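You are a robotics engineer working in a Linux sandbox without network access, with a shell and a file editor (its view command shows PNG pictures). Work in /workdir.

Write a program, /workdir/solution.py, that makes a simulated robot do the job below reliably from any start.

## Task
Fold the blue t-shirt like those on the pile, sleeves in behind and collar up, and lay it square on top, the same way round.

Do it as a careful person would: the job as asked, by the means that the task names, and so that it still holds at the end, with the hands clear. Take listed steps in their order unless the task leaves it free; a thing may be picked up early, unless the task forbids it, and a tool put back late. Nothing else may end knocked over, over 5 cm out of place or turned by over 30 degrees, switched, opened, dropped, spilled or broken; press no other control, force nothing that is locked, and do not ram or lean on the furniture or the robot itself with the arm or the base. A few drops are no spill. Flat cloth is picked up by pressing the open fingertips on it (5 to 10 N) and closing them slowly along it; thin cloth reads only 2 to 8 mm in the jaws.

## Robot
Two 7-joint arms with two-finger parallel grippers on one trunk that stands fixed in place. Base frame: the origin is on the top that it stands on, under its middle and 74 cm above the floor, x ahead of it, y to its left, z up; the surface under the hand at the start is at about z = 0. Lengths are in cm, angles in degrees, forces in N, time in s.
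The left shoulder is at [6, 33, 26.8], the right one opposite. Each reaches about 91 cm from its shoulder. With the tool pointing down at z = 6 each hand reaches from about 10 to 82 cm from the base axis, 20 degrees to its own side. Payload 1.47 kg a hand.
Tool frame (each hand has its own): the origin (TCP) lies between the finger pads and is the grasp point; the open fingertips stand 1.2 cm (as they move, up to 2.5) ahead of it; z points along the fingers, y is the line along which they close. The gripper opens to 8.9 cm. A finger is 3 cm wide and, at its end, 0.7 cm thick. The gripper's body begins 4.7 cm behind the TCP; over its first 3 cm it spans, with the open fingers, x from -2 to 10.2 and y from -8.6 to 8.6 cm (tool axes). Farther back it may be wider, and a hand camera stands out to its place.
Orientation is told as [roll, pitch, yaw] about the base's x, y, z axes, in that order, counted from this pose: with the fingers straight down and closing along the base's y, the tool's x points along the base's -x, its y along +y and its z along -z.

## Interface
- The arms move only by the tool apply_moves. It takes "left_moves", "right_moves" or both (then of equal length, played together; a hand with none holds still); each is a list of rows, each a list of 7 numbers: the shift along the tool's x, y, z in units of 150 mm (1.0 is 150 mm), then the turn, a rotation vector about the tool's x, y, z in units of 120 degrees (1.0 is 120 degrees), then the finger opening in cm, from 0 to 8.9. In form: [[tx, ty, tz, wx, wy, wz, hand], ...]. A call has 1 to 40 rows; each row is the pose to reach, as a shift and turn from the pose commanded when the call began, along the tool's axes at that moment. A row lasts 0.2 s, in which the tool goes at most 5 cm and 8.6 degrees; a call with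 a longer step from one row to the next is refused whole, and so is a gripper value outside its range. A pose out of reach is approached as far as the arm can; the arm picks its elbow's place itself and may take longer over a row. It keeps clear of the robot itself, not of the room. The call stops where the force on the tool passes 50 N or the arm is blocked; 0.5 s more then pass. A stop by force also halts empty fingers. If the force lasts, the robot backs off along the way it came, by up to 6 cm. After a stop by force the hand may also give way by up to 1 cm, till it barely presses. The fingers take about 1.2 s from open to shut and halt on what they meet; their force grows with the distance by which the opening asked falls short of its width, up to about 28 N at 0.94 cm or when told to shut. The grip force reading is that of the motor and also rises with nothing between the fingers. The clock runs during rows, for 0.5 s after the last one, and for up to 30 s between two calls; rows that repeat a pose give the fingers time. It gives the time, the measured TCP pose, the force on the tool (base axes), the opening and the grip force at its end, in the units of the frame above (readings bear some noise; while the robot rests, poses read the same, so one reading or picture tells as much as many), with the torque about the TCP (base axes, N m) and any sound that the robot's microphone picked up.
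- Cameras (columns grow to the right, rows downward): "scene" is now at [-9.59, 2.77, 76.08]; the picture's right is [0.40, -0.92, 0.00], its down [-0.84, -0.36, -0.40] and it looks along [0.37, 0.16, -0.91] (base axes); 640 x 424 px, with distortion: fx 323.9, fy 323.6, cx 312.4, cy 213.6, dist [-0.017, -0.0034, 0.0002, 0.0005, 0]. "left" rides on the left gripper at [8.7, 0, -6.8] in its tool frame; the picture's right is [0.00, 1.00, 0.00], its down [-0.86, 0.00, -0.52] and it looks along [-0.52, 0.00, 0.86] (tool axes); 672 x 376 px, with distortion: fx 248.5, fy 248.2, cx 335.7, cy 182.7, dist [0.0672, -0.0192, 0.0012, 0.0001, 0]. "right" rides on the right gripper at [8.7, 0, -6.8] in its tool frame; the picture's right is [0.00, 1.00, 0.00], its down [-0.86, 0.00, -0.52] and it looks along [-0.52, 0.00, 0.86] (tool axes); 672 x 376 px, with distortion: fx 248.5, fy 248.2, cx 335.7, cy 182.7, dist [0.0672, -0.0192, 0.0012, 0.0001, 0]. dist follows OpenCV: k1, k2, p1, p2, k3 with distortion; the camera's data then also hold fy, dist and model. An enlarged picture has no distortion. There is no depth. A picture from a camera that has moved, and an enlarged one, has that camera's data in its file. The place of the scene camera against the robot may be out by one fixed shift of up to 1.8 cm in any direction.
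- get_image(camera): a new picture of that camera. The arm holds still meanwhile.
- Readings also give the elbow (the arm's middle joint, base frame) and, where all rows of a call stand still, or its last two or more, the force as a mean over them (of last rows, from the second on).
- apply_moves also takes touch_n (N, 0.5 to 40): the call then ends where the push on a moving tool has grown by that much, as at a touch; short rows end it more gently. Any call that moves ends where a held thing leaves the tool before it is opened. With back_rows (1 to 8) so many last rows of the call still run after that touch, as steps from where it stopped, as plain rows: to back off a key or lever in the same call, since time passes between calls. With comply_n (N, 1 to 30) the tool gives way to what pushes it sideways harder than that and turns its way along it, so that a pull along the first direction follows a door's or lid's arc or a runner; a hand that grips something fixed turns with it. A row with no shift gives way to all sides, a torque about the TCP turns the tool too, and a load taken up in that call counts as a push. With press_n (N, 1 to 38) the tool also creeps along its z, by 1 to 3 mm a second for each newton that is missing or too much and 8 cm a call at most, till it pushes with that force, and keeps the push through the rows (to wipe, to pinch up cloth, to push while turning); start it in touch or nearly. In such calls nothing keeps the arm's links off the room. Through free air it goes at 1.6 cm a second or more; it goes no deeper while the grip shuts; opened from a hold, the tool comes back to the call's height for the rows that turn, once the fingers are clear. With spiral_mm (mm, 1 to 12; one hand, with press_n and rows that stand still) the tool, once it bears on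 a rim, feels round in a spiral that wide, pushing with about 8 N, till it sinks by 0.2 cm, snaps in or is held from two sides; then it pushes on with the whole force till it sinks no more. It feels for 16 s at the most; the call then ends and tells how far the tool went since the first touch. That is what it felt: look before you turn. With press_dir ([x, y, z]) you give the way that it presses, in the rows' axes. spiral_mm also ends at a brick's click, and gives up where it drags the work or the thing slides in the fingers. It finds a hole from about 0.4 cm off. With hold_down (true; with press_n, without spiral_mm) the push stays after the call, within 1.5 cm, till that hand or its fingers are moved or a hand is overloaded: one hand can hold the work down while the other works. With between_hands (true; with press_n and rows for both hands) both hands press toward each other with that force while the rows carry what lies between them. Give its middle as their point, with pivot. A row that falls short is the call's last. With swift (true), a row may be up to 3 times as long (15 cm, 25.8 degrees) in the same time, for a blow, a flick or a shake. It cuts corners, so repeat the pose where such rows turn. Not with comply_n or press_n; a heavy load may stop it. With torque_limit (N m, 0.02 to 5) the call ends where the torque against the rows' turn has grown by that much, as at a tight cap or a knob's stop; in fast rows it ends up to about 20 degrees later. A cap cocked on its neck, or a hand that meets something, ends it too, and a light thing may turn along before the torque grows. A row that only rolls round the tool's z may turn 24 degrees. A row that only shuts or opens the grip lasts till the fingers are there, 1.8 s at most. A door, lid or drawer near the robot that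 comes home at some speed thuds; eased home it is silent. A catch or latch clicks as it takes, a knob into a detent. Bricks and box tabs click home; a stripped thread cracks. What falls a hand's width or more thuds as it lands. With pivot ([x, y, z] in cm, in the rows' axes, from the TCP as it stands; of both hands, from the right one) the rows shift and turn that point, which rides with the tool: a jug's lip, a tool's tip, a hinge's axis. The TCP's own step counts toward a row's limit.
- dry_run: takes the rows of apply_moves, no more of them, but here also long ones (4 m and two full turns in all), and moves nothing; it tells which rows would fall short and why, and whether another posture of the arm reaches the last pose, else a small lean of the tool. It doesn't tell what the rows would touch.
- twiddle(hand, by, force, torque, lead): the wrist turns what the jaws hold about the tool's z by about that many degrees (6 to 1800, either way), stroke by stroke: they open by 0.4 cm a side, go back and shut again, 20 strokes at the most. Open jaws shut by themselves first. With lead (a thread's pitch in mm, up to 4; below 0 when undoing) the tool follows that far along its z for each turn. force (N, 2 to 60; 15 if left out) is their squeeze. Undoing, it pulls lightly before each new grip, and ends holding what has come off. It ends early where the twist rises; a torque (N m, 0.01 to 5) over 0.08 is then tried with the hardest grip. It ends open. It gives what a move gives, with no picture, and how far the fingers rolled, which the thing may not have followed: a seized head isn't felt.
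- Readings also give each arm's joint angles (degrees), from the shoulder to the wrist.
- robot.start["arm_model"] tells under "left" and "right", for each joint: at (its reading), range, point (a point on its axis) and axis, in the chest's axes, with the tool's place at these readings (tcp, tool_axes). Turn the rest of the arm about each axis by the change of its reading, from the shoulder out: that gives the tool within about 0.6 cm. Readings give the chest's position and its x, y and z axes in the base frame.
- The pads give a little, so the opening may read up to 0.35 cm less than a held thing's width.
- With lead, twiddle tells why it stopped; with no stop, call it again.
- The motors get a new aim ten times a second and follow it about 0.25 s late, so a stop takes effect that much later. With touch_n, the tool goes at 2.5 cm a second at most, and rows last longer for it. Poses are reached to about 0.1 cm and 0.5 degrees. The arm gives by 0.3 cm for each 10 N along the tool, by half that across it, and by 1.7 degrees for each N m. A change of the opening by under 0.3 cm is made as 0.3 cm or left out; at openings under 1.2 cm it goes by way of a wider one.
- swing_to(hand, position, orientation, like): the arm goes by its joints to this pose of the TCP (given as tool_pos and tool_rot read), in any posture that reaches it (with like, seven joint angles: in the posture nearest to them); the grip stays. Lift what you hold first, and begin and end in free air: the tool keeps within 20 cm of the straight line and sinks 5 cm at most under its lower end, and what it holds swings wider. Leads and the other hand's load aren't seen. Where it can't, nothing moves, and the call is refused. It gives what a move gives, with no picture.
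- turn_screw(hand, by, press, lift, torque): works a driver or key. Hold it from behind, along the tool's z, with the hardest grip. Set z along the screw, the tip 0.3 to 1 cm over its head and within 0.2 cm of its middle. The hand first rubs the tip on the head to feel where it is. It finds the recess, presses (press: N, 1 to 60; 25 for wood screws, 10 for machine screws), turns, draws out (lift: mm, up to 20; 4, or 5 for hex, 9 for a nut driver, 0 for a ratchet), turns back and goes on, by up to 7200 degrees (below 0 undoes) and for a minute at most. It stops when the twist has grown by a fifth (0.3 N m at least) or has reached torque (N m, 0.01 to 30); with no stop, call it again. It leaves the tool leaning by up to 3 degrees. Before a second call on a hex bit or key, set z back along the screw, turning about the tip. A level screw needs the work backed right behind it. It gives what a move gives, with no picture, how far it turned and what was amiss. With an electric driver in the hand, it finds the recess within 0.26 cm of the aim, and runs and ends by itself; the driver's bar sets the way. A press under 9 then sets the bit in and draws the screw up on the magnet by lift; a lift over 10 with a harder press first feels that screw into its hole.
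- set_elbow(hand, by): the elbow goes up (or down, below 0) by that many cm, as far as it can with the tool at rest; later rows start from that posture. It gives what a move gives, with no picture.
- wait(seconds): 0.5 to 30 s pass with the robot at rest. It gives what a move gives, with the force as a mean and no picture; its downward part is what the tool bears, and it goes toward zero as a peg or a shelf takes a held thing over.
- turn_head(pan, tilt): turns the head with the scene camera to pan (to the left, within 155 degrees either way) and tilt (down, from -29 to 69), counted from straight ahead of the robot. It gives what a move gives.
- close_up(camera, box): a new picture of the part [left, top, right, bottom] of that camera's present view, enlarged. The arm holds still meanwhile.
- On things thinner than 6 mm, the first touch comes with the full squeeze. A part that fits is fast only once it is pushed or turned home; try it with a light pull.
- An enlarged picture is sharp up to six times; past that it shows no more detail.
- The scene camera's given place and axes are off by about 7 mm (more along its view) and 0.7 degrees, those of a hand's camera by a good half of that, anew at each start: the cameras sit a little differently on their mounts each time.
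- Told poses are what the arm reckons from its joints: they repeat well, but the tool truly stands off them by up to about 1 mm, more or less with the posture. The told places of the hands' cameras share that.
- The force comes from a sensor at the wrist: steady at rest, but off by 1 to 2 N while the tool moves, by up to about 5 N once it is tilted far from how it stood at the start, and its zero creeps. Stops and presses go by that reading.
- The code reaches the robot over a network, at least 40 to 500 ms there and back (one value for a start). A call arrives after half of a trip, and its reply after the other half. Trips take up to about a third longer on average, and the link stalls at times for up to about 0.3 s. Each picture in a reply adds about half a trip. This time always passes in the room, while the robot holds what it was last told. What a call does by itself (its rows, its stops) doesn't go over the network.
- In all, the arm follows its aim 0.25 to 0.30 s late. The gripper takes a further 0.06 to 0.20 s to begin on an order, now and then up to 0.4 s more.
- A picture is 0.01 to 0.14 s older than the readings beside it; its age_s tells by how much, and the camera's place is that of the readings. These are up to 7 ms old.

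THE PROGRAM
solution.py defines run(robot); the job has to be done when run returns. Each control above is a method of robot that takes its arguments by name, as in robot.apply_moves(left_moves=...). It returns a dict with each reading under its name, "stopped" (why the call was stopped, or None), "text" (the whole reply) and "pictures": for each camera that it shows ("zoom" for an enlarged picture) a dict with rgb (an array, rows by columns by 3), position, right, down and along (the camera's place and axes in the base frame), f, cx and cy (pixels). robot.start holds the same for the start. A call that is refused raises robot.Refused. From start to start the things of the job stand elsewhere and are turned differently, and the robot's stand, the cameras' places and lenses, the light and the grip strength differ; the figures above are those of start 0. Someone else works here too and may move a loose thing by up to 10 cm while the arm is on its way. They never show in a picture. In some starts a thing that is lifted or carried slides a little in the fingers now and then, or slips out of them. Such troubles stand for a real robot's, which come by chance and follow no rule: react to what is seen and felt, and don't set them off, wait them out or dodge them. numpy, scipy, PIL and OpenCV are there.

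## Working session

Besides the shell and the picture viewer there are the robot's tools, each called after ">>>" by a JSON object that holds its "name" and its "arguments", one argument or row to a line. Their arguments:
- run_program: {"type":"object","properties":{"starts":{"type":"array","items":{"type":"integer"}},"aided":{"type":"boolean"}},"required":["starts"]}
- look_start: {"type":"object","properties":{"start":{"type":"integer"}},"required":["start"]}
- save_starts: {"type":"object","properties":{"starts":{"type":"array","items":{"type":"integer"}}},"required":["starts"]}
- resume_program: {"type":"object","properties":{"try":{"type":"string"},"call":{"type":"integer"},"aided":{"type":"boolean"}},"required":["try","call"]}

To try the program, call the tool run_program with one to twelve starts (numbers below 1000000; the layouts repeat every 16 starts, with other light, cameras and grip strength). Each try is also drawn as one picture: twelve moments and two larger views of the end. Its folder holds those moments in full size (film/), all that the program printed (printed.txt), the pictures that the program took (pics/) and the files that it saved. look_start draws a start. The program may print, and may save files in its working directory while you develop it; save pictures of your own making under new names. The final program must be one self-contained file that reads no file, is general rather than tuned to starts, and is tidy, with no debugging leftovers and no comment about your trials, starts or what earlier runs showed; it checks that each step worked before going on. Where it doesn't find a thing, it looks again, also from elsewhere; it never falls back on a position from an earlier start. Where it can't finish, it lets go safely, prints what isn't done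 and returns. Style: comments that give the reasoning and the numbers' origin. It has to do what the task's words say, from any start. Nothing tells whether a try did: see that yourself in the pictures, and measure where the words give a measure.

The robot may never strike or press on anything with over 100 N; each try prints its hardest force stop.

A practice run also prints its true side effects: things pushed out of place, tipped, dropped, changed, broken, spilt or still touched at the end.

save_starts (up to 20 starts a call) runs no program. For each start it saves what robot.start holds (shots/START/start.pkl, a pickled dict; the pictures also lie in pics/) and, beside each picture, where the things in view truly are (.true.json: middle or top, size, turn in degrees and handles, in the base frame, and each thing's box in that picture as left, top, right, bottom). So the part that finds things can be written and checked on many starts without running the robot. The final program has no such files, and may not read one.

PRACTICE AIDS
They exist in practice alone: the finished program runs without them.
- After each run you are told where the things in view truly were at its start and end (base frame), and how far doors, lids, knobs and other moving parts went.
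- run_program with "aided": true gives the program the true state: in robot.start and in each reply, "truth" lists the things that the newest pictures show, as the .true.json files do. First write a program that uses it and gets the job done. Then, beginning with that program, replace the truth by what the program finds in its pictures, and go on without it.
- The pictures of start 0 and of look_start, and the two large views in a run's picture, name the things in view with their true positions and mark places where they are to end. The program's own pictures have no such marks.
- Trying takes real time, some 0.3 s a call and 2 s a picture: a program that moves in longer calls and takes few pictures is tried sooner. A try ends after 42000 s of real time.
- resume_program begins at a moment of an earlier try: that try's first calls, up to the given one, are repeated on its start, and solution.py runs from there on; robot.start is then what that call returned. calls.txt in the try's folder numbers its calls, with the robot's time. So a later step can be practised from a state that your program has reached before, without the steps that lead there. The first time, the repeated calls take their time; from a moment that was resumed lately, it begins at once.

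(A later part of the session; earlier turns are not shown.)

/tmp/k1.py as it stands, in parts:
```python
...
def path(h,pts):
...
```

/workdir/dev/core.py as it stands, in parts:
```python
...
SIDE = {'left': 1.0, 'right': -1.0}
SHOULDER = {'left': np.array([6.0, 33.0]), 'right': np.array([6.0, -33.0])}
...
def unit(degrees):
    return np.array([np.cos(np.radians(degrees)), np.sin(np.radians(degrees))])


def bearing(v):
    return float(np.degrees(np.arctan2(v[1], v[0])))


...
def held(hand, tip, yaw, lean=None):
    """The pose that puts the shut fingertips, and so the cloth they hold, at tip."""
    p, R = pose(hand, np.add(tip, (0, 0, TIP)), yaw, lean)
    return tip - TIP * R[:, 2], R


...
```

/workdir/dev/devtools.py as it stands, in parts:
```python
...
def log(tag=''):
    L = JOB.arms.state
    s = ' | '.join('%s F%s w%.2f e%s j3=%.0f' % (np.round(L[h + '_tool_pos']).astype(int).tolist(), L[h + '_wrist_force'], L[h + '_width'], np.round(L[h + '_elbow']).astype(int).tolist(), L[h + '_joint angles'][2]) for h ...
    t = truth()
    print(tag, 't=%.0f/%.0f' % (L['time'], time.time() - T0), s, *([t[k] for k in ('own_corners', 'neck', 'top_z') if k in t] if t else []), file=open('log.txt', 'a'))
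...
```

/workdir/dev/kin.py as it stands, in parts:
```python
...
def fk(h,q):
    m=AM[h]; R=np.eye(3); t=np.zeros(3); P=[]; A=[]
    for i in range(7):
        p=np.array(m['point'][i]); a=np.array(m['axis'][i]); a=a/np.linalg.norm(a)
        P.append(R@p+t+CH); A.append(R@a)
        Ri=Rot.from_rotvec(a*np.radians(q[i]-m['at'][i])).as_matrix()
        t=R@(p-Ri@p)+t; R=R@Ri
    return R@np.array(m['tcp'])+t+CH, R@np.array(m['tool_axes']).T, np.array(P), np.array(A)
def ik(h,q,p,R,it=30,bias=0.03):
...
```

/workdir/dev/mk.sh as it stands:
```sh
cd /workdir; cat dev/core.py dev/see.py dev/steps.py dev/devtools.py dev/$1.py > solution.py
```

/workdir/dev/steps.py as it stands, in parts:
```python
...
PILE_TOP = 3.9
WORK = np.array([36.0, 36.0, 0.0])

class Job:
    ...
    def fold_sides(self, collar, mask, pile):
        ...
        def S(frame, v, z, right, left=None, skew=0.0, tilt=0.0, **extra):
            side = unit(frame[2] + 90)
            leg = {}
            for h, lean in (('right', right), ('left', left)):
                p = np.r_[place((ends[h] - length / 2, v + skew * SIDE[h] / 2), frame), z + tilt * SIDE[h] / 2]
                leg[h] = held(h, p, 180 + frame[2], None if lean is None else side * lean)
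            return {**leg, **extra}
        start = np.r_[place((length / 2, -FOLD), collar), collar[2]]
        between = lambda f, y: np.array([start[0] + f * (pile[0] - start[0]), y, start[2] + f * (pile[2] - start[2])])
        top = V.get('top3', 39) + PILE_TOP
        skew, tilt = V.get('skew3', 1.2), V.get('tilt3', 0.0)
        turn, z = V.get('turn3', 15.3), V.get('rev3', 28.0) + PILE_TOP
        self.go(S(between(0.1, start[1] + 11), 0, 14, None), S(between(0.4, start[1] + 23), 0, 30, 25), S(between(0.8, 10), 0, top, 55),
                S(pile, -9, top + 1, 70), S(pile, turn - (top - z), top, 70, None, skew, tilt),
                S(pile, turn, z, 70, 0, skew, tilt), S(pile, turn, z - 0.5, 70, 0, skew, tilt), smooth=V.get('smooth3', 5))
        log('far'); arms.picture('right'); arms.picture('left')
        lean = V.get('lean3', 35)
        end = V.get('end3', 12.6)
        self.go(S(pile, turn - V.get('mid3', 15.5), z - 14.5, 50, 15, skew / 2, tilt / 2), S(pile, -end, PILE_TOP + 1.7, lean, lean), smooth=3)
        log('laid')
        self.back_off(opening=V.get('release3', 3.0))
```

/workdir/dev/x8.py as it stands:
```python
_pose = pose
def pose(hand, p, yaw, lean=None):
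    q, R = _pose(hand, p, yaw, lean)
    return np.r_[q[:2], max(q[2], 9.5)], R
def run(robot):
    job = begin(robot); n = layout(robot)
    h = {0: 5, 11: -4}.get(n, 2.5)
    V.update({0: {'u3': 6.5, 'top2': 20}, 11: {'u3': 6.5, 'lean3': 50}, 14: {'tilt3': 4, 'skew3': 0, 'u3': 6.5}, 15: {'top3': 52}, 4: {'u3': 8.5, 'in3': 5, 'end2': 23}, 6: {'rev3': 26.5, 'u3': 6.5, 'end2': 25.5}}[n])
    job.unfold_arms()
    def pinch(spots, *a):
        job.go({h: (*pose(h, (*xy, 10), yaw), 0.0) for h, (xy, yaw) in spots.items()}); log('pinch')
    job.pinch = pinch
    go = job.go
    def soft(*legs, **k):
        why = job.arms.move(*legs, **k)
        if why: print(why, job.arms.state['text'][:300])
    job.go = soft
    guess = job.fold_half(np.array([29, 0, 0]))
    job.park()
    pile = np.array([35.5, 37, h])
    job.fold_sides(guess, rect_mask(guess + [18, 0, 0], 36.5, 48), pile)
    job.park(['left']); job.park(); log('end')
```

>>> {"name": "run_program", "arguments": {
  "starts": [0,11,14,15,4,6],
  "aided": true
}}

```text
start 0: the program ran to its end; ended at 58 s after 21 calls; force stops 0; side effects: none; picture: runs/018_start0/film.png
truly, at the start (base frame, cm): blue t-shirt middle [29.4, 14.8, 0.8], its own corners (two of the hem, then the upper outer ends) [[41.3, -8.5, 1.6], [46.5, 27.2, 1.6], [20.6, 43.6, 0.3], [17.8, 2.8, 0.9]], the middle of its top edge [10.5, 13.8, 0.6], 55% lying open
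truly, at the end (base frame, cm): blue t-shirt middle [29.4, 14.8, 0.8], its own corners (two of the hem, then the upper outer ends) [[41.3, -8.5, 1.6], [46.5, 27.2, 1.6], [20.6, 43.6, 0.3], [17.8, 2.8, 0.9]], the middle of its top edge [10.5, 13.8, 0.6], 55% lying open

start 11: the program crashed; ended at 49 s after 20 calls; force stops 0; side effects: none; picture: runs/018_start11/film.png
truly, at the start (base frame, cm): blue t-shirt middle [33.7, 19.1, 0.8], its own corners (two of the hem, then the upper outer ends) [[49.0, -2.1, 1.6], [48.8, 33.9, 1.6], [20.8, 46.3, 0.3], [24.1, 5.5, 0.9]], the middle of its top edge [15.2, 15.3, 0.6], 55% lying open
truly, at the end (base frame, cm): blue t-shirt middle [33.7, 19.0, 0.8], its own corners (two of the hem, then the upper outer ends) [[49.0, -2.1, 1.6], [48.8, 33.9, 1.6], [20.8, 46.3, 0.2], [24.0, 4.3, 1.0]], the middle of its top edge [15.3, 15.2, 0.6], 56% lying open
out of reach time: 43.3
left_tool_pos: [51.84, 48.55, 30.94]
left_tool_rot: [-2.8, 0.0, 176.0]
left_wrist_force: [0.1, 0.3, -0.1]
left_ft_torque: [-0.04, 0.02, 0.0]
left_width: 0.0
left_grip_force: 22.5
left_joint angles: [-92.5, 44.8, 104.3, 100.3, -45.8, 93.1, 10.8]
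left_elbow: [10.2, 52.9, 48.49]
right_tool_p
Traceback (most recent call last):
  File "solution.py", line 514, in run
    job.park(['left']); job.park(); log('end')
    ~~~~~~~~^^^^^^^^^^
  File "solution.py", line 297, in park
    self.square_up(h)
    ~~~~~~~~~~~~~~^^^
  File "solution.py", line 287, in square_up
    self.swing(hand, (42, 27 * SIDE[hand], 36), OUTWARD[hand])
    ~~~~~~~~~~^^^^^^^^^^^^^^^^^^^^^^^^^^^^^^^^^^^^^^^^^^^^^^^^
  File "solution.py", line 282, in swing
    self.arms.note(self.robot.swing_to(
                   ~~~~~~~~~~~~~~~~~~~^
Refused: it found no way there; nothing moved

start 14: the program ran to its end; ended at 62 s after 21 calls; force stops 0; side effects: none; picture: runs/018_start14/film.png
truly, at the start (base frame, cm): blue t-shirt middle [31.8, 17.0, 0.8], its own corners (two of the hem, then the upper outer ends) [[48.0, -3.5, 1.6], [46.3, 32.5, 1.6], [17.7, 43.7, 0.3], [22.8, 3.0, 0.9]], the middle of its top edge [13.4, 12.4, 0.6], 55% lying open
truly, at the end (base frame, cm): blue t-shirt middle [31.8, 17.0, 0.8], its own corners (two of the hem, then the upper outer ends) [[48.0, -3.5, 1.6], [46.3, 32.5, 1.6], [17.7, 43.7, 0.3], [22.7, 2.3, 0.9]], the middle of its top edge [13.4, 12.4, 0.6], 55% lying open
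stopped in row 28 (left hand): the arm was blocked (arm near the other arm); the commanded pose is now the measured one time: 43.4
left_tool_pos: [50.03, 52.03, 36.99]
left_tool_rot: [0.0, 0.0, -177.3]
left_wrist_force: [1.0, 0.1, 0.0]
left_ft_torque: [-0.01, 0.15, 0.0]
left_width: 0.0
left_grip_force: 20.2
left_joint angles: [-2.9, 0.9, -20.7, 92.6, 0.3, 86.5, -20.9]
left_elbow: [11.31, 35.1, 55.99]
right_tool_pos:

start 15: the program ran to its end; ended at 57 s after 21 calls; force stops 0; side effects: none; picture: runs/018_start15/film.png
truly, at the start (base frame, cm): blue t-shirt middle [35.0, 10.7, 0.8], its own corners (two of the hem, then the upper outer ends) [[51.3, -9.7, 1.6], [49.4, 26.2, 1.6], [20.8, 37.3, 0.3], [26.0, -3.3, 0.9]], the middle of its top edge [16.7, 6.1, 0.6], 55% lying open; folded blue t-shirt middle [36.6, 67.6, 2.9], turned 80.0 degrees; folded blue t-shirt middle [35.1, 67.5, 0.9], turned 78.0 degrees
truly, at the end (base frame, cm): blue t-shirt middle [35.0, 10.7, 0.8], its own corners (two of the hem, then the upper outer ends) [[51.3, -9.7, 1.6], [49.4, 26.2, 1.6], [20.8, 37.3, 0.3], [26.0, -3.3, 0.9]], the middle of its top edge [17.3, 6.1, 0.6], 55% lying open

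start 4: the program ran to its end; ended at 62 s after 22 calls; force stops 0; side effects: none; picture: runs/018_start4/film.png
truly, at the start (base frame, cm): blue t-shirt middle [33.6, 11.5, 0.8], its own corners (two of the hem, then the upper outer ends) [[52.2, -6.9, 1.6], [46.1, 28.6, 1.6], [16.4, 36.3, 0.3], [26.3, -3.4, 0.9]], the middle of its top edge [15.9, 4.8, 0.6], 55% lying open; folded blue t-shirt middle [31.3, 64.1, 2.9], turned 95.0 degrees; folded blue t-shirt middle [29.8, 63.0, 0.9], turned 93.0 degrees
truly, at the end (base frame, cm): blue t-shirt middle [33.6, 11.6, 0.8], its own corners (two of the hem, then the upper outer ends) [[52.2, -6.9, 1.6], [46.1, 28.6, 1.6], [16.4, 36.3, 0.3], [26.3, -3.4, 0.9]], the middle of its top edge [16.0, 4.9, 0.6], 55% lying open

start 6: the program ran to its end; ended at 64 s after 21 calls; force stops 0; side effects: none; picture: runs/018_start6/film.png
truly, at the start (base frame, cm): blue t-shirt middle [35.1, 8.6, 0.8], its own corners (two of the hem, then the upper outer ends) [[53.8, -9.8, 1.6], [47.5, 25.7, 1.6], [17.8, 33.2, 0.3], [27.9, -6.5, 0.9]], the middle of its top edge [17.5, 1.7, 0.6], 55% lying open
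truly, at the end (base frame, cm): blue t-shirt middle [35.1, 8.6, 0.8], its own corners (two of the hem, then the upper outer ends) [[53.8, -9.8, 1.6], [47.5, 25.7, 1.6], [17.8, 33.2, 0.3], [27.9, -6.5, 0.9]], the middle of its top edge [17.5, 1.8, 0.6], 55% lying open
```

```bash
cd /workdir && head -5 runs/018_start*/printed.txt | cut -c1-250; grep -hE "^(far|hung)" runs/018_start{0,14}/log.txt | cut -c1-160; sh dev/mk.sh x9
```

```text
==> runs/018_start0/printed.txt <==

==> runs/018_start11/printed.txt <==
out of reach time: 43.3
left_tool_pos: [51.84, 48.55, 30.94]
left_tool_rot: [-2.8, 0.0, 176.0]
left_wrist_force: [0.1, 0.3, -0.1]
left_ft_torque: [-0.04, 0.02, 0.0]

==> runs/018_start14/printed.txt <==
stopped in row 28 (left hand): the arm was blocked (arm near the other arm); the commanded pose is now the measured one time: 43.4
left_tool_pos: [50.03, 52.03, 36.99]
left_tool_rot: [0.0, 0.0, -177.3]
left_wrist_force: [1.0, 0.1, 0.0]
left_ft_torque: [-0.01, 0.15, 0.0]

==> runs/018_start15/printed.txt <==

==> runs/018_start4/printed.txt <==

==> runs/018_start6/printed.txt <==
hung t=17/18 [19, 11, 67] F[-0.4, 0.3, -0.3] w0.00 e[1, 35, 56] j3=11 | [19, -28, 67] F[0.4, -0.1, 0.3] w0.00 e[-3, -37, 55] j3=-1 [[41.3, -8.5, 1.6], [46.5, 27
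hung t=18/20 [19, 11, 67] F[-0.4, 0.3, -0.2] w0.00 e[1, 35, 56] j3=11 | [19, -29, 67] F[0.3, -0.1, 0.3] w0.00 e[-3, -37, 55] j3=-1 [[41.3, -8.5, 1.6], [46.5, 27
far t=43/73 [49, 54, 34] F[-0.5, 0.1, 0.0] w0.00 e[11, 35, 56] j3=-17 | [23, 49, 32] F[1.2, -0.2, 0.4] w0.00 e[11, -10, 44] j3=4 [[41.3, -8.5, 1.6], [46.5, 27.2
hung t=17/22 [21, 11, 67] F[0.4, 0.8, -0.1] w0.00 e[1, 35, 56] j3=10 | [21, -28, 67] F[0.0, -0.3, -0.2] w0.00 e[-2, -36, 55] j3=-1 [[48.0, -3.5, 1.6], [46.3, 32
hung t=18/23 [21, 11, 67] F[0.5, 0.9, 0.0] w0.00 e[1, 35, 56] j3=10 | [21, -28, 67] F[0.1, -0.2, -0.1] w0.00 e[-2, -36, 55] j3=-1 [[48.0, -3.5, 1.6], [46.3, 32.
far t=43/92 [50, 52, 37] F[1.0, 0.1, 0.0] w0.00 e[11, 35, 56] j3=-21 | [24, 49, 31] F[0.7, -1.1, -3.0] w0.00 e[11, -9, 44] j3=4 [[48.0, -3.5, 1.6], [46.3, 32.5,
```

```bash
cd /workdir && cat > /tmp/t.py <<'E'
import sys; sys.path.insert(0,'/workdir/dev')
from kin import *
exec(open('/workdir/dev/core.py').read())
def chain(h,q):
    p,R,P,A=fk(h,q); ch=[P[0]-[0,0,22],P[0],P[3],P[4],P[6],p-6*R[:,2]]
    return np.vstack([np.linspace(a,b,8) for a,b in zip(ch,ch[1:])])
def solve(h,p,R):
    b=bearing(p[:2]-SHOULDER[h]); q=[-SIDE[h]*b,10,0,90,0,70,SIDE[h]*(-b)]
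    for k in range(25): q,e,a,P=ik(h,q,p,R,30,0.15)
    return q,e
for X,Y,H in ((36,36,2),(38,36,2),(38,35,2),(38,35,-6),(38,35,10)):
  for lean in (45,52,60,70):
    out=[]
    for v,z in ((-9,44),(4,43),(15,32),(0,17),(-12.6,5.6)):
        l=lean if z>20 else (45 if z>10 else 35)
        pr=np.r_[np.array([X,Y])-11*unit(H)+v*unit(H+90),z]; pl=np.r_[np.array([X,Y])+15*unit(H)+v*unit(H+90),z]
        qr,e=solve('right',*held('right',pr,180+H,unit(H+90)*l)); ql,_=solve('left',*held('left',pl,180+H,None if z>20 else unit(H+90)*(15 if z>10 else 35)))
        D=np.linalg.norm(chain('left',ql)[:,None]-chain('right',qr)[None],axis=2); i,j=np.unravel_index(D.argmin(),D.shape)
        out.append('%4.1f(%d%d j4=%3.0f j5=%3.0f%s)'%(D.min(),i//8,j//8,qr[3],qr[4],'!' if e>.2 else ''))
    print(X,Y,H,lean,*out)
E
python3 /tmp/t.py
```

```text
36 36 2 45 15.3(24 j4=100 j5= 26) 10.2(24 j4= 69 j5= 20) 13.2(23 j4= 33 j5= 16) 19.5(04 j4=104 j5= 56) 22.1(23 j4=122 j5= 76)
36 36 2 52 16.3(24 j4=107 j5= 36) 11.8(24 j4= 80 j5= 28) 14.5(13 j4= 54 j5= 24) 19.5(04 j4=104 j5= 56) 22.1(23 j4=122 j5= 76)
36 36 2 60 17.4(24 j4=113 j5= 53) 13.5(24 j4= 88 j5= 44) 14.2(13 j4= 64 j5= 38) 19.5(04 j4=104 j5= 56) 22.1(23 j4=122 j5= 76)
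36 36 2 70 18.7(24 j4=116 j5= 81) 15.3(24 j4= 91 j5= 75) 13.4(13 j4= 67 j5= 62) 19.5(04 j4=104 j5= 56) 22.1(23 j4=122 j5= 76)
38 36 2 45 14.8(24 j4= 98 j5= 28) 10.0(24 j4= 66 j5= 21) 13.2(23 j4= 23 j5=  2) 21.5(04 j4=102 j5= 56) 21.6(23 j4=120 j5= 73)
38 36 2 52 15.8(24 j4=105 j5= 38) 11.6(24 j4= 77 j5= 30) 14.9(23 j4= 51 j5= 25) 21.5(04 j4=102 j5= 56) 21.6(23 j4=120 j5= 73)
38 36 2 60 16.9(24 j4=111 j5= 54) 13.2(24 j4= 85 j5= 45) 15.1(13 j4= 61 j5= 39) 21.5(04 j4=102 j5= 56) 21.6(23 j4=120 j5= 73)
38 36 2 70 18.3(24 j4=114 j5= 81) 15.0(24 j4= 89 j5= 74) 14.3(13 j4= 65 j5= 66) 21.5(04 j4=102 j5= 56) 21.6(23 j4=120 j5= 73)
38 35 2 45 15.2(24 j4=100 j5= 28) 10.5(24 j4= 70 j5= 22) 13.3(23 j4= 39 j5= 18) 21.7(04 j4=104 j5= 58) 21.6(23 j4=122 j5= 76)
38 35 2 52 16.2(24 j4=107 j5= 39) 12.0(24 j4= 80 j5= 30) 15.1(23 j4= 56 j5= 27) 21.7(04 j4=104 j5= 58) 21.6(23 j4=122 j5= 76)
38 35 2 60 17.3(24 j4=113 j5= 55) 13.6(24 j4= 88 j5= 46) 15.4(13 j4= 65 j5= 42) 21.7(04 j4=104 j5= 58) 21.6(23 j4=122 j5= 76)
38 35 2 70 18.6(24 j4=116 j5= 81) 15.2(24 j4= 92 j5= 76) 14.8(13 j4= 68 j5= 71) 21.7(04 j4=104 j5= 58) 21.6(23 j4=122 j5= 76)
38 35 -6 45 13.6(24 j4=101 j5= 18)  8.5(24 j4= 67 j5= 13) 12.8(23 j4= 29 j5=  1!) 20.4(13 j4=104 j5= 39) 21.7(23 j4=127 j5= 41)
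38 35 -6 52 14.6(24 j4=109 j5= 26) 10.2(24 j4= 79 j5= 19) 14.3(23 j4= 48 j5= 15) 20.4(13 j4=104 j5= 39) 21.7(23 j4=127 j5= 41)
38 35 -6 60 15.8(24 j4=115 j5= 42) 12.0(24 j4= 87 j5= 31) 14.6(13 j4= 60 j5= 25) 20.4(13 j4=104 j5= 39) 21.7(23 j4=127 j5= 41)
38 35 -6 70 17.1(24 j4=115 j5= 82) 14.0(24 j4= 90 j5= 67) 14.1(13 j4= 67 j5= 33) 20.4(13 j4=104 j5= 39) 21.7(23 j4=127 j5= 41)
38 35 10 45 17.0(24 j4= 97 j5= 36) 12.5(24 j4= 71 j5= 29) 14.3(23 j4= 50 j5= 26) 22.5(23 j4=104 j5= 63) 21.7(23 j4=121 j5= 71)
38 35 10 52 17.9(24 j4=103 j5= 46) 13.8(24 j4= 80 j5= 39) 16.3(23 j4= 62 j5= 37) 22.5(23 j4=104 j5= 63) 21.7(23 j4=121 j5= 71)
38 35 10 60 19.0(24 j4=109 j5= 60) 15.1(24 j4= 88 j5= 54) 17.0(13 j4= 70 j5= 54) 22.5(23 j4=104 j5= 63) 21.7(23 j4=121 j5= 71)
38 35 10 70 20.3(24 j4=114 j5= 79) 16.5(24 j4= 93 j5= 78) 17.4(13 j4= 73 j5= 85) 22.5(23 j4=104 j5= 63) 21.7(23 j4=121 j5= 71)
```

```bash
cd /workdir && python3 - <<'E'
s=open('dev/steps.py').read()
s=s.replace("WORK = np.array([36.0, 36.0, 0.0])","WORK = np.array([37.5, 35.5, 10.0])")
s=s.replace("S(pile, turn - (top - z), top, 70, None, skew, tilt)","S(pile, turn - (top - z), top, 70, -10, skew, tilt)")
s=s.replace("S(pile, turn, z, 70, 0, skew, tilt), S(pile, turn, z - 0.5, 70, 0, skew, tilt)","S(pile, turn, z, 62, -10, skew, tilt), S(pile, turn, z - 0.5, 62, -10, skew, tilt)")
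s=s.replace("z - 14.5, 50, 15,","z - 14.5, 48, 12,")
open('dev/steps.py','w').write(s)
s=open('/workdir/dev/x8.py').read()
s=s.replace("h = {0: 5, 11: -4}.get(n, 2.5)","h = {0: 17, 11: 6}.get(n, 10)").replace("np.array([35.5, 37, h])","np.array([36.5, 36.7, h])").replace("[:300])","[:120])")
open('/workdir/dev/x8.py','w').write(s)
E
sh dev/mk.sh x9; for s in 0 1 7 8 3 13 14; do echo == $s; python3 dev/kin.py $s 2>&1 | cut -c1-130 | tail -8;  grep -E "^(via|home)" log.txt | head -2| cut -c1-24; rm log.txt; done; sh dev/mk.sh x8
```

```text
== 0
sim time 174.50000000000006
home [ 26.3  74.7 -16. ]
via [ 36.9  71.7 -16. ] 
== 1
sim time 168.20000000000007
home [18.9 57.6 -8. ] 35
via [35.7 55.2 -8. ] got
== 7
   mock call 74 left err=0 ang=0 ex=4 ey=39 j4=174 j4m=174 j6=18 j7=108 j5=19 gap=66 [30. 40.  2.] J4
sim time 166.40000000000003
home [ 29.6  58.9 -16. ]
via [ 37.3  56.7 -16. ] 
== 8
sim time 168.8
home [22.3 58.4 18. ] 35
via [35.6 62.7 18. ] got
== 3
sim time 136.20000000000005
home [37.1 55.6 -5. ] 35
== 13
sim time 136.20000000000002
home [36.8 53.2  7. ] 35
== 14
sim time 145.10000000000005
home [27.2 70.3 22. ] 35
```

>>> {"name": "run_program", "arguments": {
  "starts": [0,11,14,15,4,6],
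  "aided": true
}}

```text
start 0: the program ran to its end; ended at 59 s after 21 calls; force stops 0; side effects: none; picture: runs/019_start0/film.png
truly, at the start (base frame, cm): blue t-shirt middle [29.4, 14.8, 0.8], its own corners (two of the hem, then the upper outer ends) [[41.3, -8.5, 1.6], [46.5, 27.2, 1.6], [20.6, 43.6, 0.3], [17.8, 2.8, 0.9]], the middle of its top edge [10.5, 13.8, 0.6], 55% lying open
truly, at the end (base frame, cm): blue t-shirt middle [29.4, 14.8, 0.8], its own corners (two of the hem, then the upper outer ends) [[41.3, -8.5, 1.6], [46.5, 27.2, 1.6], [20.6, 43.6, 0.3], [17.8, 2.8, 0.9]], the middle of its top edge [10.5, 13.8, 0.6], 55% lying open

start 11: the program ran to its end; ended at 54 s after 20 calls; force stops 0; side effects: none; picture: runs/019_start11/film.png
truly, at the start (base frame, cm): blue t-shirt middle [33.7, 19.1, 0.8], its own corners (two of the hem, then the upper outer ends) [[49.0, -2.1, 1.6], [48.8, 33.9, 1.6], [20.8, 46.3, 0.3], [24.1, 5.5, 0.9]], the middle of its top edge [15.2, 15.3, 0.6], 55% lying open
truly, at the end (base frame, cm): blue t-shirt middle [33.7, 19.0, 0.8], its own corners (two of the hem, then the upper outer ends) [[49.0, -2.1, 1.6], [48.8, 33.9, 1.6], [20.8, 46.3, 0.2], [24.0, 4.3, 1.0]], the middle of its top edge [15.3, 15.2, 0.6], 56% lying open

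start 14: the program ran to its end; ended at 57 s after 21 calls; force stops 0; side effects: none; picture: runs/019_start14/film.png
truly, at the start (base frame, cm): blue t-shirt middle [31.8, 17.0, 0.8], its own corners (two of the hem, then the upper outer ends) [[48.0, -3.5, 1.6], [46.3, 32.5, 1.6], [17.7, 43.7, 0.3], [22.8, 3.0, 0.9]], the middle of its top edge [13.4, 12.4, 0.6], 55% lying open
truly, at the end (base frame, cm): blue t-shirt middle [31.8, 17.0, 0.8], its own corners (two of the hem, then the upper outer ends) [[48.0, -3.5, 1.6], [46.3, 32.5, 1.6], [17.7, 43.7, 0.3], [22.5, 2.3, 0.9]], the middle of its top edge [13.4, 12.4, 0.6], 55% lying open

start 15: the program ran to its end; ended at 60 s after 22 calls; force stops 0; side effects: none; picture: runs/019_start15/film.png
truly, at the start (base frame, cm): blue t-shirt middle [35.0, 10.7, 0.8], its own corners (two of the hem, then the upper outer ends) [[51.3, -9.7, 1.6], [49.4, 26.2, 1.6], [20.8, 37.3, 0.3], [26.0, -3.3, 0.9]], the middle of its top edge [16.7, 6.1, 0.6], 55% lying open; folded blue t-shirt middle [36.6, 67.6, 2.9], turned 80.0 degrees; folded blue t-shirt middle [35.1, 67.5, 0.9], turned 78.0 degrees
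truly, at the end (base frame, cm): blue t-shirt middle [35.0, 10.7, 0.8], its own corners (two of the hem, then the upper outer ends) [[51.3, -9.7, 1.6], [49.4, 26.2, 1.6], [20.8, 37.3, 0.3], [26.0, -3.3, 1.0]], the middle of its top edge [17.4, 6.0, 0.6], 55% lying open

start 4: the program ran to its end; ended at 61 s after 22 calls; force stops 0; side effects: none; picture: runs/019_start4/film.png
truly, at the start (base frame, cm): blue t-shirt middle [33.6, 11.5, 0.8], its own corners (two of the hem, then the upper outer ends) [[52.2, -6.9, 1.6], [46.1, 28.6, 1.6], [16.4, 36.3, 0.3], [26.3, -3.4, 0.9]], the middle of its top edge [15.9, 4.8, 0.6], 55% lying open; folded blue t-shirt middle [31.3, 64.1, 2.9], turned 95.0 degrees; folded blue t-shirt middle [29.8, 63.0, 0.9], turned 93.0 degrees
truly, at the end (base frame, cm): blue t-shirt middle [33.6, 11.6, 0.8], its own corners (two of the hem, then the upper outer ends) [[52.2, -6.9, 1.6], [46.1, 28.6, 1.6], [16.4, 36.3, 0.3], [26.3, -3.4, 0.9]], the middle of its top edge [16.1, 4.9, 0.6], 55% lying open

start 6: the program ran to its end; ended at 60 s after 21 calls; force stops 0; side effects: none; picture: runs/019_start6/film.png
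truly, at the start (base frame, cm): blue t-shirt middle [35.1, 8.6, 0.8], its own corners (two of the hem, then the upper outer ends) [[53.8, -9.8, 1.6], [47.5, 25.7, 1.6], [17.8, 33.2, 0.3], [27.9, -6.5, 0.9]], the middle of its top edge [17.5, 1.7, 0.6], 55% lying open
truly, at the end (base frame, cm): blue t-shirt middle [35.1, 8.6, 0.8], its own corners (two of the hem, then the upper outer ends) [[53.8, -9.8, 1.6], [47.5, 25.7, 1.6], [17.8, 33.2, 0.3], [27.9, -6.5, 0.9]], the middle of its top edge [17.5, 1.8, 0.6], 55% lying open
```

```bash
cd /workdir && grep -hE "^(far|laid)" runs/019_start*/log.txt | grep -v "\[2[45], 1[01], " | cut -c1-140; sh dev/mk.sh x9
```

```text
far t=44/64 [46, 57, 34] F[-0.7, 0.1, 0.1] w0.00 e[10, 36, 56] j3=-15 | [22, 45, 32] F[1.2, -0.4, 0.3] w0.00 e[11, -11, 47] j3=-6 [[41.3, -8
laid t=47/70 [55, 28, 8] F[-0.8, 0.3, -0.4] w0.00 e[25, 28, 49] j3=7 | [30, 20, 8] F[0.5, -0.4, 0.4] w0.00 e[12, -17, 51] j3=-10 [[41.3, -8.
far t=42/87 [50, 55, 34] F[0.3, -0.2, 0.2] w0.00 e[13, 37, 55] j3=-11 | [24, 48, 33] F[-1.9, -1.4, -1.0] w0.00 e[11, -10, 45] j3=-4 [[49.0, 
laid t=45/92 [53, 24, 7] F[0.0, 0.2, -0.3] w0.00 e[26, 24, 47] j3=10 | [27, 21, 7] F[-1.5, -1.2, -1.0] w0.00 e[13, -18, 51] j3=3 [[49.0, -2.
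far t=43/73 [49, 55, 36] F[0.4, 0.3, 0.2] w0.00 e[12, 36, 56] j3=-12 | [23, 48, 30] F[1.1, -0.3, -1.4] w0.00 e[11, -10, 44] j3=-4 [[48.0, -3
laid t=46/79 [54, 26, 8] F[0.5, -1.2, 0.5] w0.00 e[24, 28, 50] j3=9 | [27, 21, 8] F[0.4, -0.5, -1.1] w0.00 e[11, -17, 51] j3=-6 [[48.0, -3.5
far t=44/78 [49, 55, 34] F[0.0, -0.1, 0.0] w0.00 e[12, 37, 56] j3=6 | [24, 47, 32] F[2.4, -0.5, 1.5] w0.00 e[13, -10, 45] j3=4 [[51.3, -9.7,
laid t=47/83 [54, 26, 7] F[0.0, -0.6, -0.4] w0.00 e[25, 31, 49] j3=26 | [29, 21, 8] F[1.1, -0.3, 0.4] w0.00 e[14, -18, 51] j3=5 [[51.3, -9.7
far t=43/79 [47, 55, 34] F[0.0, -0.1, 0.1] w0.00 e[10, 36, 56] j3=-2 | [25, 47, 32] F[-0.4, 0.2, 0.6] w0.00 e[12, -10, 45] j3=-5 [[52.2, -6.
laid t=48/85 [52, 25, 8] F[-0.3, -0.1, -0.3] w0.00 e[24, 31, 50] j3=27 | [30, 21, 8] F[-0.2, 0.0, 0.8] w0.00 e[12, -17, 51] j3=-7 [[52.2, -6
laid t=30/44 [27, 10, 3] F[0.1, -0.1, 0.4] w0.00 e[13, 28, 55] j3=10 | [26, -28, 3] F[0.1, -0.2, 1.4] w0.00 e[9, -33, 57] j3=-13 [[53.8, -9.
far t=46/76 [49, 56, 32] F[-0.1, -0.2, 0.4] w0.00 e[12, 37, 56] j3=-12 | [23, 47, 31] F[-0.5, -1.0, 1.2] w0.00 e[11, -10, 45] j3=-4 [[53.8, 
laid t=50/81 [54, 26, 8] F[0.0, 0.0, 0.2] w0.00 e[24, 28, 50] j3=9 | [28, 21, 8] F[0.2, -0.7, 1.0] w0.00 e[12, -17, 52] j3=-4 [[53.8, -9.8, 
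```

>>> {"name": "run_program", "arguments": {
  "starts": [16,17,18,19,20,21,22,24,25,27,29,30],
  "aided": true
}}

```text
start 16: the program ran to its end; ended at 210 s after 89 calls; force stops 0; side effects: none; picture: runs/020_start16/film.png
truly, at the start (base frame, cm): blue t-shirt middle [29.4, 14.8, 0.8], its own corners (two of the hem, then the upper outer ends) [[41.3, -8.5, 1.6], [46.5, 27.2, 1.6], [20.6, 43.6, 0.3], [17.8, 2.8, 0.9]], the middle of its top edge [10.5, 13.8, 0.6], 55% lying open
truly, at the end (base frame, cm): blue t-shirt middle [31.7, 74.0, 5.2], its own corners (two of the hem, then the upper outer ends) [[40.2, 79.5, 7.2], [33.9, 67.7, 4.1], [19.7, 66.5, 4.1], [21.0, 80.9, 4.5]], the middle of its top edge [9.3, 80.2, 4.1], 30% lying open; folded blue t-shirt middle [26.3, 75.1, 2.9], turned 74.0 degrees; folded blue t-shirt middle [25.0, 75.0, 0.9], turned 73.0 degrees

start 17: the program ran to its end; ended at 231 s after 87 calls; force stops 0; side effects: none; picture: runs/020_start17/film.png
truly, at the start (base frame, cm): blue t-shirt middle [27.6, -5.7, 0.8], its own corners (two of the hem, then the upper outer ends) [[46.4, -23.9, 1.6], [39.9, 11.5, 1.6], [10.1, 18.8, 0.3], [20.5, -20.8, 0.9]], the middle of its top edge [10.0, -12.7, 0.6], 55% lying open
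truly, at the end (base frame, cm): blue t-shirt middle [25.6, 58.5, 5.2], its own corners (two of the hem, then the upper outer ends) [[33.9, 65.3, 5.2], [25.3, 48.8, 5.2], [13.8, 47.2, 4.5], [16.7, 64.6, 4.5]], the middle of its top edge [3.1, 61.8, 4.1], 28% lying open; folded blue t-shirt middle [19.8, 60.0, 2.9], turned 85.0 degrees

start 18: the program crashed; ended at 189 s after 81 calls; force stops 0; side effects: staff pile was pushed out of place; staff tee is still touched; picture: runs/020_start18/film.png
truly, at the start (base frame, cm): blue t-shirt middle [31.8, 4.5, 0.8], its own corners (two of the hem, then the upper outer ends) [[49.5, -14.7, 1.6], [45.1, 21.0, 1.6], [15.7, 30.0, 0.3], [23.8, -10.1, 0.9]], the middle of its top edge [13.8, -1.4, 0.6], 55% lying open; folded blue t-shirt middle [23.0, 59.2, 2.9], turned 85.0 degrees; folded blue t-shirt middle [21.3, 59.6, 0.9], turned 83.0 degrees
truly, at the end (base frame, cm): blue t-shirt middle [40.6, 56.8, 5.0], its own corners (two of the hem, then the upper outer ends) [[26.8, 49.1, 5.2], [36.7, 51.3, 4.5], [35.0, 46.6, 4.0], [32.2, 61.0, 5.3]], the middle of its top edge [21.2, 61.8, 4.1], 27% lying open; folded blue t-shirt middle [35.0, 58.6, 2.9], turned 86.0 degrees; folded blue t-shirt middle [33.4, 59.2, 0.9], turned 84.0 degrees
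Traceback (most recent call last):
  File "solution.py", line 541, in run
    job.shove(pile, home)
    ~~~~~~~~~^^^^^^^^^^^^
  File "solution.py", line 347, in shove
    self.go({'left': pose('left', *at(pile, 3.5, 1.9))}, touch_n=8.0)
    ~~~~~~~^^^^^^^^^^^^^^^^^^^^^^^^^^^^^^^^^^^^^^^^^^^^^^^^^^^^^^^^^^
  File "solution.py", line 270, in go
    raise Trouble('a move ended early: ' + why + ' '.join(l for l in self.arms.state['text'].split('\n') if 'out of reach' in l))
<run_path>.Trouble: a move ended early: stopped in row 2 (left hand): the force on the tool changed by as much as was asked; the commanded pose now lies on the row's line, as far along as the tool got

start 19: the program ran to its end; ended at 167 s after 71 calls; force stops 0; side effects: none; picture: runs/020_start19/film.png
truly, at the start (base frame, cm): blue t-shirt middle [30.1, -3.5, 0.8], its own corners (two of the hem, then the upper outer ends) [[51.4, -18.8, 1.6], [39.8, 15.4, 1.6], [9.2, 18.2, 0.3], [25.3, -19.4, 0.9]], the middle of its top edge [13.7, -13.0, 0.6], 55% lying open
truly, at the end (base frame, cm): blue t-shirt middle [43.2, 53.6, 5.2], its own corners (two of the hem, then the upper outer ends) [[53.9, 59.3, 6.2], [47.0, 45.2, 4.0], [31.8, 41.8, 4.6], [33.1, 59.9, 4.5]], the middle of its top edge [20.1, 57.2, 4.1], 29% lying open; folded blue t-shirt middle [36.6, 55.2, 2.9], turned 86.0 degrees; folded blue t-shirt middle [34.9, 55.8, 0.9], turned 85.0 degrees

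start 20: the program ran to its end; ended at 161 s after 71 calls; force stops 0; side effects: none; picture: runs/020_start20/film.png
truly, at the start (base frame, cm): blue t-shirt middle [33.6, 11.5, 0.8], its own corners (two of the hem, then the upper outer ends) [[52.2, -6.9, 1.6], [46.1, 28.6, 1.6], [16.4, 36.3, 0.3], [26.3, -3.4, 0.9]], the middle of its top edge [15.9, 4.8, 0.6], 55% lying open; folded blue t-shirt middle [31.3, 64.1, 2.9], turned 95.0 degrees; folded blue t-shirt middle [29.8, 63.0, 0.9], turned 93.0 degrees
truly, at the end (base frame, cm): blue t-shirt middle [36.7, 64.4, 5.1], its own corners (two of the hem, then the upper outer ends) [[42.7, 73.3, 6.4], [36.9, 57.1, 4.5], [26.8, 52.1, 4.1], [28.8, 68.9, 5.3]], the middle of its top edge [14.8, 62.4, 4.1], 29% lying open; folded blue t-shirt middle [31.0, 64.3, 2.9], turned 96.0 degrees; folded blue t-shirt middle [29.4, 63.5, 0.9], turned 94.0 degrees

start 21: the program ran to its end; ended at 161 s after 74 calls; force stops 0; side effects: none; picture: runs/020_start21/film.png
truly, at the start (base frame, cm): blue t-shirt middle [33.3, 12.5, 0.8], its own corners (two of the hem, then the upper outer ends) [[50.9, -6.9, 1.6], [46.6, 28.9, 1.6], [17.4, 38.1, 0.3], [25.2, -2.1, 0.9]], the middle of its top edge [15.3, 6.6, 0.6], 55% lying open; folded blue t-shirt middle [31.6, 62.3, 2.9], turned 85.0 degrees; folded blue t-shirt middle [29.9, 62.6, 0.9], turned 82.0 degrees
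truly, at the end (base frame, cm): blue t-shirt middle [34.9, 63.0, 5.4], its own corners (two of the hem, then the upper outer ends) [[21.7, 58.4, 4.4], [28.2, 61.1, 4.5], [28.5, 54.7, 4.0], [27.0, 68.1, 4.7]], the middle of its top edge [15.5, 65.0, 4.1], 29% lying open; folded blue t-shirt middle [31.7, 62.9, 2.9], turned 85.0 degrees; folded blue t-shirt middle [30.0, 63.7, 0.9], turned 83.0 degrees

start 22: the program ran to its end; ended at 160 s after 71 calls; force stops 0; side effects: none; picture: runs/020_start22/film.png
truly, at the start (base frame, cm): blue t-shirt middle [35.1, 8.6, 0.8], its own corners (two of the hem, then the upper outer ends) [[53.8, -9.8, 1.6], [47.5, 25.7, 1.6], [17.8, 33.2, 0.3], [27.9, -6.5, 0.9]], the middle of its top edge [17.5, 1.7, 0.6], 55% lying open; folded blue t-shirt middle [38.4, 62.0, 2.9], turned 94.0 degrees; folded blue t-shirt middle [36.9, 61.2, 0.9], turned 91.0 degrees
truly, at the end (base frame, cm): blue t-shirt middle [42.2, 62.9, 5.2], its own corners (two of the hem, then the upper outer ends) [[48.9, 71.5, 4.9], [40.4, 54.3, 4.4], [32.9, 50.6, 4.1], [32.6, 66.1, 4.7]], the middle of its top edge [20.7, 61.6, 4.1], 29% lying open; folded blue t-shirt middle [37.2, 62.6, 2.9], turned 94.0 degrees; folded blue t-shirt middle [35.9, 62.0, 0.9], turned 93.0 degrees

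start 24: the program ran to its end; ended at 196 s after 87 calls; force stops 0; side effects: none; picture: runs/020_start24/film.png
truly, at the start (base frame, cm): blue t-shirt middle [31.7, -3.1, 0.8], its own corners (two of the hem, then the upper outer ends) [[46.4, -24.8, 1.6], [47.3, 11.2, 1.6], [19.6, 24.4, 0.3], [21.7, -16.5, 0.9]], the middle of its top edge [13.1, -6.4, 0.6], 55% lying open
truly, at the end (base frame, cm): blue t-shirt middle [28.5, 60.4, 5.0], its own corners (two of the hem, then the upper outer ends) [[32.9, 72.0, 6.0], [35.8, 56.1, 4.1], [23.1, 46.4, 4.1], [16.0, 61.8, 4.5]], the middle of its top edge [6.9, 52.1, 4.1], 30% lying open; folded blue t-shirt middle [23.0, 58.1, 2.9], turned 111.0 degrees; folded blue t-shirt middle [22.5, 58.7, 0.9], turned 110.0 degrees

start 25: the program ran to its end; ended at 157 s after 71 calls; force stops 0; side effects: none; picture: runs/020_start25/film.png
truly, at the start (base frame, cm): blue t-shirt middle [28.1, -3.6, 0.8], its own corners (two of the hem, then the upper outer ends) [[47.2, -21.6, 1.6], [40.2, 13.8, 1.6], [10.4, 20.7, 0.3], [21.2, -18.7, 0.9]], the middle of its top edge [10.6, -10.8, 0.6], 55% lying open
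truly, at the end (base frame, cm): blue t-shirt middle [39.4, 56.1, 5.6], its own corners (two of the hem, then the upper outer ends) [[49.7, 65.1, 7.0], [36.2, 47.9, 4.4], [29.7, 45.1, 4.0], [30.9, 61.1, 5.3]], the middle of its top edge [18.3, 54.0, 4.1], 27% lying open; folded blue t-shirt middle [34.8, 56.3, 2.9], turned 95.0 degrees; folded blue t-shirt middle [33.3, 55.7, 0.9], turned 93.0 degrees

start 27: the program ran to its end; ended at 192 s after 92 calls; force stops 0; side effects: none; picture: runs/020_start27/film.png
truly, at the start (base frame, cm): blue t-shirt middle [33.7, 19.1, 0.8], its own corners (two of the hem, then the upper outer ends) [[49.0, -2.1, 1.6], [48.8, 33.9, 1.6], [20.8, 46.3, 0.3], [24.1, 5.5, 0.9]], the middle of its top edge [15.1, 15.3, 0.6], 55% lying open
truly, at the end (base frame, cm): blue t-shirt middle [32.8, 73.3, 5.5], its own corners (two of the hem, then the upper outer ends) [[42.4, 76.2, 7.2], [26.3, 73.1, 4.5], [24.3, 64.8, 4.1], [24.2, 80.6, 4.4]], the middle of its top edge [11.5, 79.8, 4.1], 29% lying open; folded blue t-shirt middle [27.9, 74.9, 2.9], turned 75.0 degrees; folded blue t-shirt middle [27.5, 74.6, 0.9], turned 74.0 degrees

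start 29: the program ran to its end; ended at 165 s after 71 calls; force stops 0; side effects: none; picture: runs/020_start29/film.png
truly, at the start (base frame, cm): blue t-shirt middle [29.2, -1.8, 0.8], its own corners (two of the hem, then the upper outer ends) [[45.9, -22.0, 1.6], [43.3, 14.0, 1.6], [14.4, 24.5, 0.3], [20.5, -16.0, 0.9]], the middle of its top edge [10.9, -6.9, 0.6], 55% lying open
truly, at the end (base frame, cm): blue t-shirt middle [41.9, 53.5, 5.3], its own corners (two of the hem, then the upper outer ends) [[46.9, 62.3, 7.0], [48.4, 47.1, 4.1], [32.4, 41.0, 4.0], [29.6, 56.7, 4.7]], the middle of its top edge [21.0, 53.1, 4.2], 28% lying open; folded blue t-shirt middle [36.0, 53.2, 2.9], turned 97.0 degrees; folded blue t-shirt middle [34.7, 52.3, 0.9], turned 96.0 degrees

start 30: the program ran to its end; ended at 165 s after 76 calls; force stops 0; side effects: none; picture: runs/020_start30/film.png
truly, at the start (base frame, cm): blue t-shirt middle [31.8, 17.0, 0.8], its own corners (two of the hem, then the upper outer ends) [[48.0, -3.5, 1.6], [46.3, 32.5, 1.6], [17.7, 43.7, 0.3], [22.8, 3.0, 0.9]], the middle of its top edge [13.4, 12.4, 0.6], 55% lying open; folded blue t-shirt middle [27.2, 70.3, 2.9], turned 112.0 degrees; folded blue t-shirt middle [26.2, 70.0, 0.9], turned 109.0 degrees
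truly, at the end (base frame, cm): blue t-shirt middle [30.6, 69.7, 5.4], its own corners (two of the hem, then the upper outer ends) [[21.2, 63.7, 5.3], [25.6, 63.6, 4.4], [30.0, 56.0, 4.0], [20.4, 73.0, 5.0]], the middle of its top edge [11.2, 64.3, 4.1], 27% lying open; folded blue t-shirt middle [26.8, 70.1, 2.9], turned 112.0 degrees; folded blue t-shirt middle [25.7, 70.5, 0.9], turned 111.0 degrees
```

```bash
cd /workdir; cat > dev/sum.py <<'E'
import sys,re,glob,numpy as np
def nums(l): return np.array([float(x) for x in re.findall(r'-?[\d.]+',l[l.index('[['):])])
for d in sorted(glob.glob(f'runs/{sys.argv[1]}_start*'),key=lambda d:int(d.split('start')[1])):
    L=open(d+'/log.txt').read().split('\n'); G=lambda t:[l for l in L if l.startswith(t)]
    s=d.split('start')[1]; out=[f'{s}({int(s)%16})']
    try:
        h=G('hung'); out.append('hung '+' '.join('%.0f/%.0f'%(nums(l)[0],nums(l)[3]) for l in h)+' z%.0f'%nums(h[-1])[2])
        o=nums(G('out')[0]); out.append('out %.1f/%.1f'%(o[0],o[3]))
        la=nums(G('laid')[1]); out.append('laid %.1f/%.1f neck %.1f top %.1f'%(la[0],la[3],la[12],la[15]))
        out.append(re.search(r'\[.*?\] L=[\d.]+',G('grips')[0])[0])
        out.append('w '+'/'.join(re.findall(r' w([\d.]+) ',G('pinch')[-1]))+' '+'/'.join(re.findall(r' w([\d.]+) ',G('far')[0])))
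        m=re.search(r'\(\[([-\d.]+), ([-\d.]+)\], ([-\d.]+)\)',G('placed [')[0]); fr=[float(m[1]),float(m[2]),np.radians(float(m[3])-90)]
        n=nums(G('placed t')[0]); P=n[:15].reshape(5,3); dd=P[:,:2]-fr[:2]; c,sn=np.cos(fr[2]),np.sin(fr[2])
        out.append('\n      '+str(np.c_[dd@[c,sn],dd@[-sn,c]].round().astype(int).tolist())+' top %.1f'%n[15])
    except Exception as e: out.append('..')
    print(*out)
E
python3 dev/sum.py 020; grep -hE "^(home|via|goal|placed \[|end \[)" runs/020_start{17,18,24}/log.txt | cut -c1-130
```

```text
16(0) hung 28/28 28/28 z8 out 34.4/32.4 laid 32.3/31.3 neck 18.1 top 4.2 [ 17.  -10.3   0.8] L=38.2 w 0.61/0.46 0.49/0.42 
      [[12, 8], [9, -5], [-4, -10], [-7, 4], [-18, 0]] top 9.8
17(1) hung 24/27 26/28 z6 out 30.4/33.3 laid 29.1/32.8 neck 18.2 top 3.3 [16.9 -9.5  0.5] L=37.5 w 0.52/0.64 0.48/0.40 
      [[13, 6], [7, -11], [-5, -13], [-4, 4], [-17, 0]] top 9.2
18(2) hung 23/28 24/28 z4 out 27.9/35.4 laid 26.4/33.7 neck 18.5 top 4.3 [ 16.9 -10.5   0.9] L=36.2 w 0.60/0.60 0.47/0.57 
      [[-7, -10], [2, -7], [1, -12], [-3, 2], [-14, 2]] top 8.8
19(3) hung 28/29 28/29 z6 out 33.5/37.5 laid 30.5/36.5 neck 18.0 top 3.5 [16.6 -9.2 -0.1] L=39.0 w 0.76/0.40 0.65/0.36 
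      [[17, 5], [11, -9], [-4, -14], [-4, 4], [-17, 1]] top 9.6
20(4) hung 28/28 28/28 z7 out 31.7/35.3 laid 31.6/34.6 neck 18.6 top 3.7 [ 16.5 -10.5   1.2] L=38.2 w 0.53/0.60 0.53/0.55 
      [[13, 8], [5, -8], [-5, -12], [-2, 5], [-16, 0]] top 8.5
21(5) hung 23/28 24/29 25/29 25/29 25/29 z6 out 28.2/32.4 laid 28.1/31.2 neck 18.8 top 4.0 [ 16.8 -10.6   1. ] L=36.5 w 0.60/0.60 0.53/0.47 
      [[-9, -5], [-3, -2], [-2, -8], [-5, 5], [-16, 1]] top 8.6
22(6) hung 30/29 31/29 z7 out 32.5/36.3 laid 30.5/35.2 neck 18.3 top 4.0 [16.8 -9.9  1. ] L=37.0 w 0.64/0.61 0.64/0.43 
      [[12, 8], [2, -9], [-5, -12], [-5, 4], [-17, 0]] top 8.5
24(8) hung 28/23 28/24 z7 out 34.0/29.0 laid 33.0/27.0 neck 18.2 top 3.4 [16.5 -9.  -0.3] L=38.8 w 0.68/0.40 0.61/0.36 
      [[14, 9], [11, -7], [-4, -11], [-5, 6], [-17, 0]] top 9.0
25(9) hung 26/28 26/29 z6 out 33.1/36.0 laid 31.1/34.8 neck 19.0 top 4.1 [17.4 -9.3 -1.4] L=36.5 w 0.85/0.45 0.75/0.40 
      [[16, 7], [1, -9], [-6, -11], [-4, 5], [-17, -1]] top 9.8
27(11) hung 26/27 28/28 29/28 28/28 28/28 z7 out 32.1/30.9 laid 30.4/30.0 neck 17.9 top 3.8 [16.5 -9.3  0.1] L=38.0 w 0.67/0.40 0.67/0.36 
      [[13, 5], [-1, -2], [-1, -11], [-5, 4], [-17, 0]] top 9.7
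29(13) hung 26/26 26/26 z9 out 34.9/35.3 laid 32.9/33.4 neck 21.8 top 4.4 [17. -9.  0.] L=37.2 w 0.61/0.49 0.52/0.41 
      [[12, 8], [11, -8], [-5, -12], [-6, 4], [-15, 2]] top 9.3
30(14) hung 26/29 26/30 27/30 27/30 27/30 z7 out 29.8/32.5 laid 28.6/32.1 neck 18.6 top 3.9 [16.5 -9.2 -0.8] L=37.8 w 0.73/0.60 0.65/0.52 
      [[-8, -4], [-4, -6], [-3, -14], [-5, 5], [-17, 1]] top 9.5
home [19.9 57.4 -7.6] 33.7 26.8 [([18.9, 57.6], 82.0)]
via [35.7 55.2 -7.6] got [36.7 55.7 -5.6] 0.16 [([36.2, 55.9], 84.0), ([34.7, 56.1], 82.0)]
goal [37.5 35.5 10. ] got [38.2 35.7 13.1] 0.16 [([37.8, 35.7], 103.0), ([36.5, 35.1], 100.0)]
placed [41.  28.2 32.8] 1.3 [([37.8, 35.7], 103.0), ([36.5, 35.1], 100.0)]
via [35.7 55.2 -7.6] got [ 47.7  48.9 -12. ] 1.28 [([35.5, 55.2], 83.0), ([34.0, 55.9], 81.0)]
end [32.1 54.5 -7.7] 1.28 [([19.8, 60.0], 85.0)]
home [23.6 59.5 -4.7] 35.2 28.4 [([23.0, 59.2], 85.0)]
via [35.5 58.6 -4.7] got [36.6 59.  -2.6] 0.19 [([35.9, 58.7], 87.0), ([34.3, 58.8], 85.0)]
goal [37.5 35.5 10. ] got [38.4 36.1 13.1] 0.18 [([37.7, 35.6], 103.0), ([36.4, 35.2], 100.0)]
placed [30.  34.2 13.5] 1.23 [([37.7, 35.6], 103.0), ([36.4, 35.2], 100.0)]
via [35.5 58.6 -4.7] got [ 27.3  59.1 -13.4] 1.24 [([35.0, 58.6], 86.0), ([33.4, 59.2], 84.0)]
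home [23.1 58.8 18.1] 34.3 27.1 [([22.3, 58.4], 108.0)]
via [35.4 62.8 18.1] got [36.6 61.5 12.3] 0.15 [([36.0, 61.0], 102.0), ([34.7, 59.7], 100.0)]
goal [37.5 35.5 10. ] got [38.3 35.9 12.4] 0.16 [([37.8, 35.5], 103.0), ([36.7, 35.2], 100.0)]
placed [41.7 36.2 11.2] 0.76 [([37.8, 35.5], 103.0), ([36.7, 35.2], 100.0)]
via [35.4 62.8 18.1] got [37.9 63.2 16.9] 0.69 [([34.0, 62.2], 108.0), ([32.9, 62.3], 107.0)]
end [26.1 58.9 20.4] 0.63 [([23.0, 58.1], 111.0)]
```

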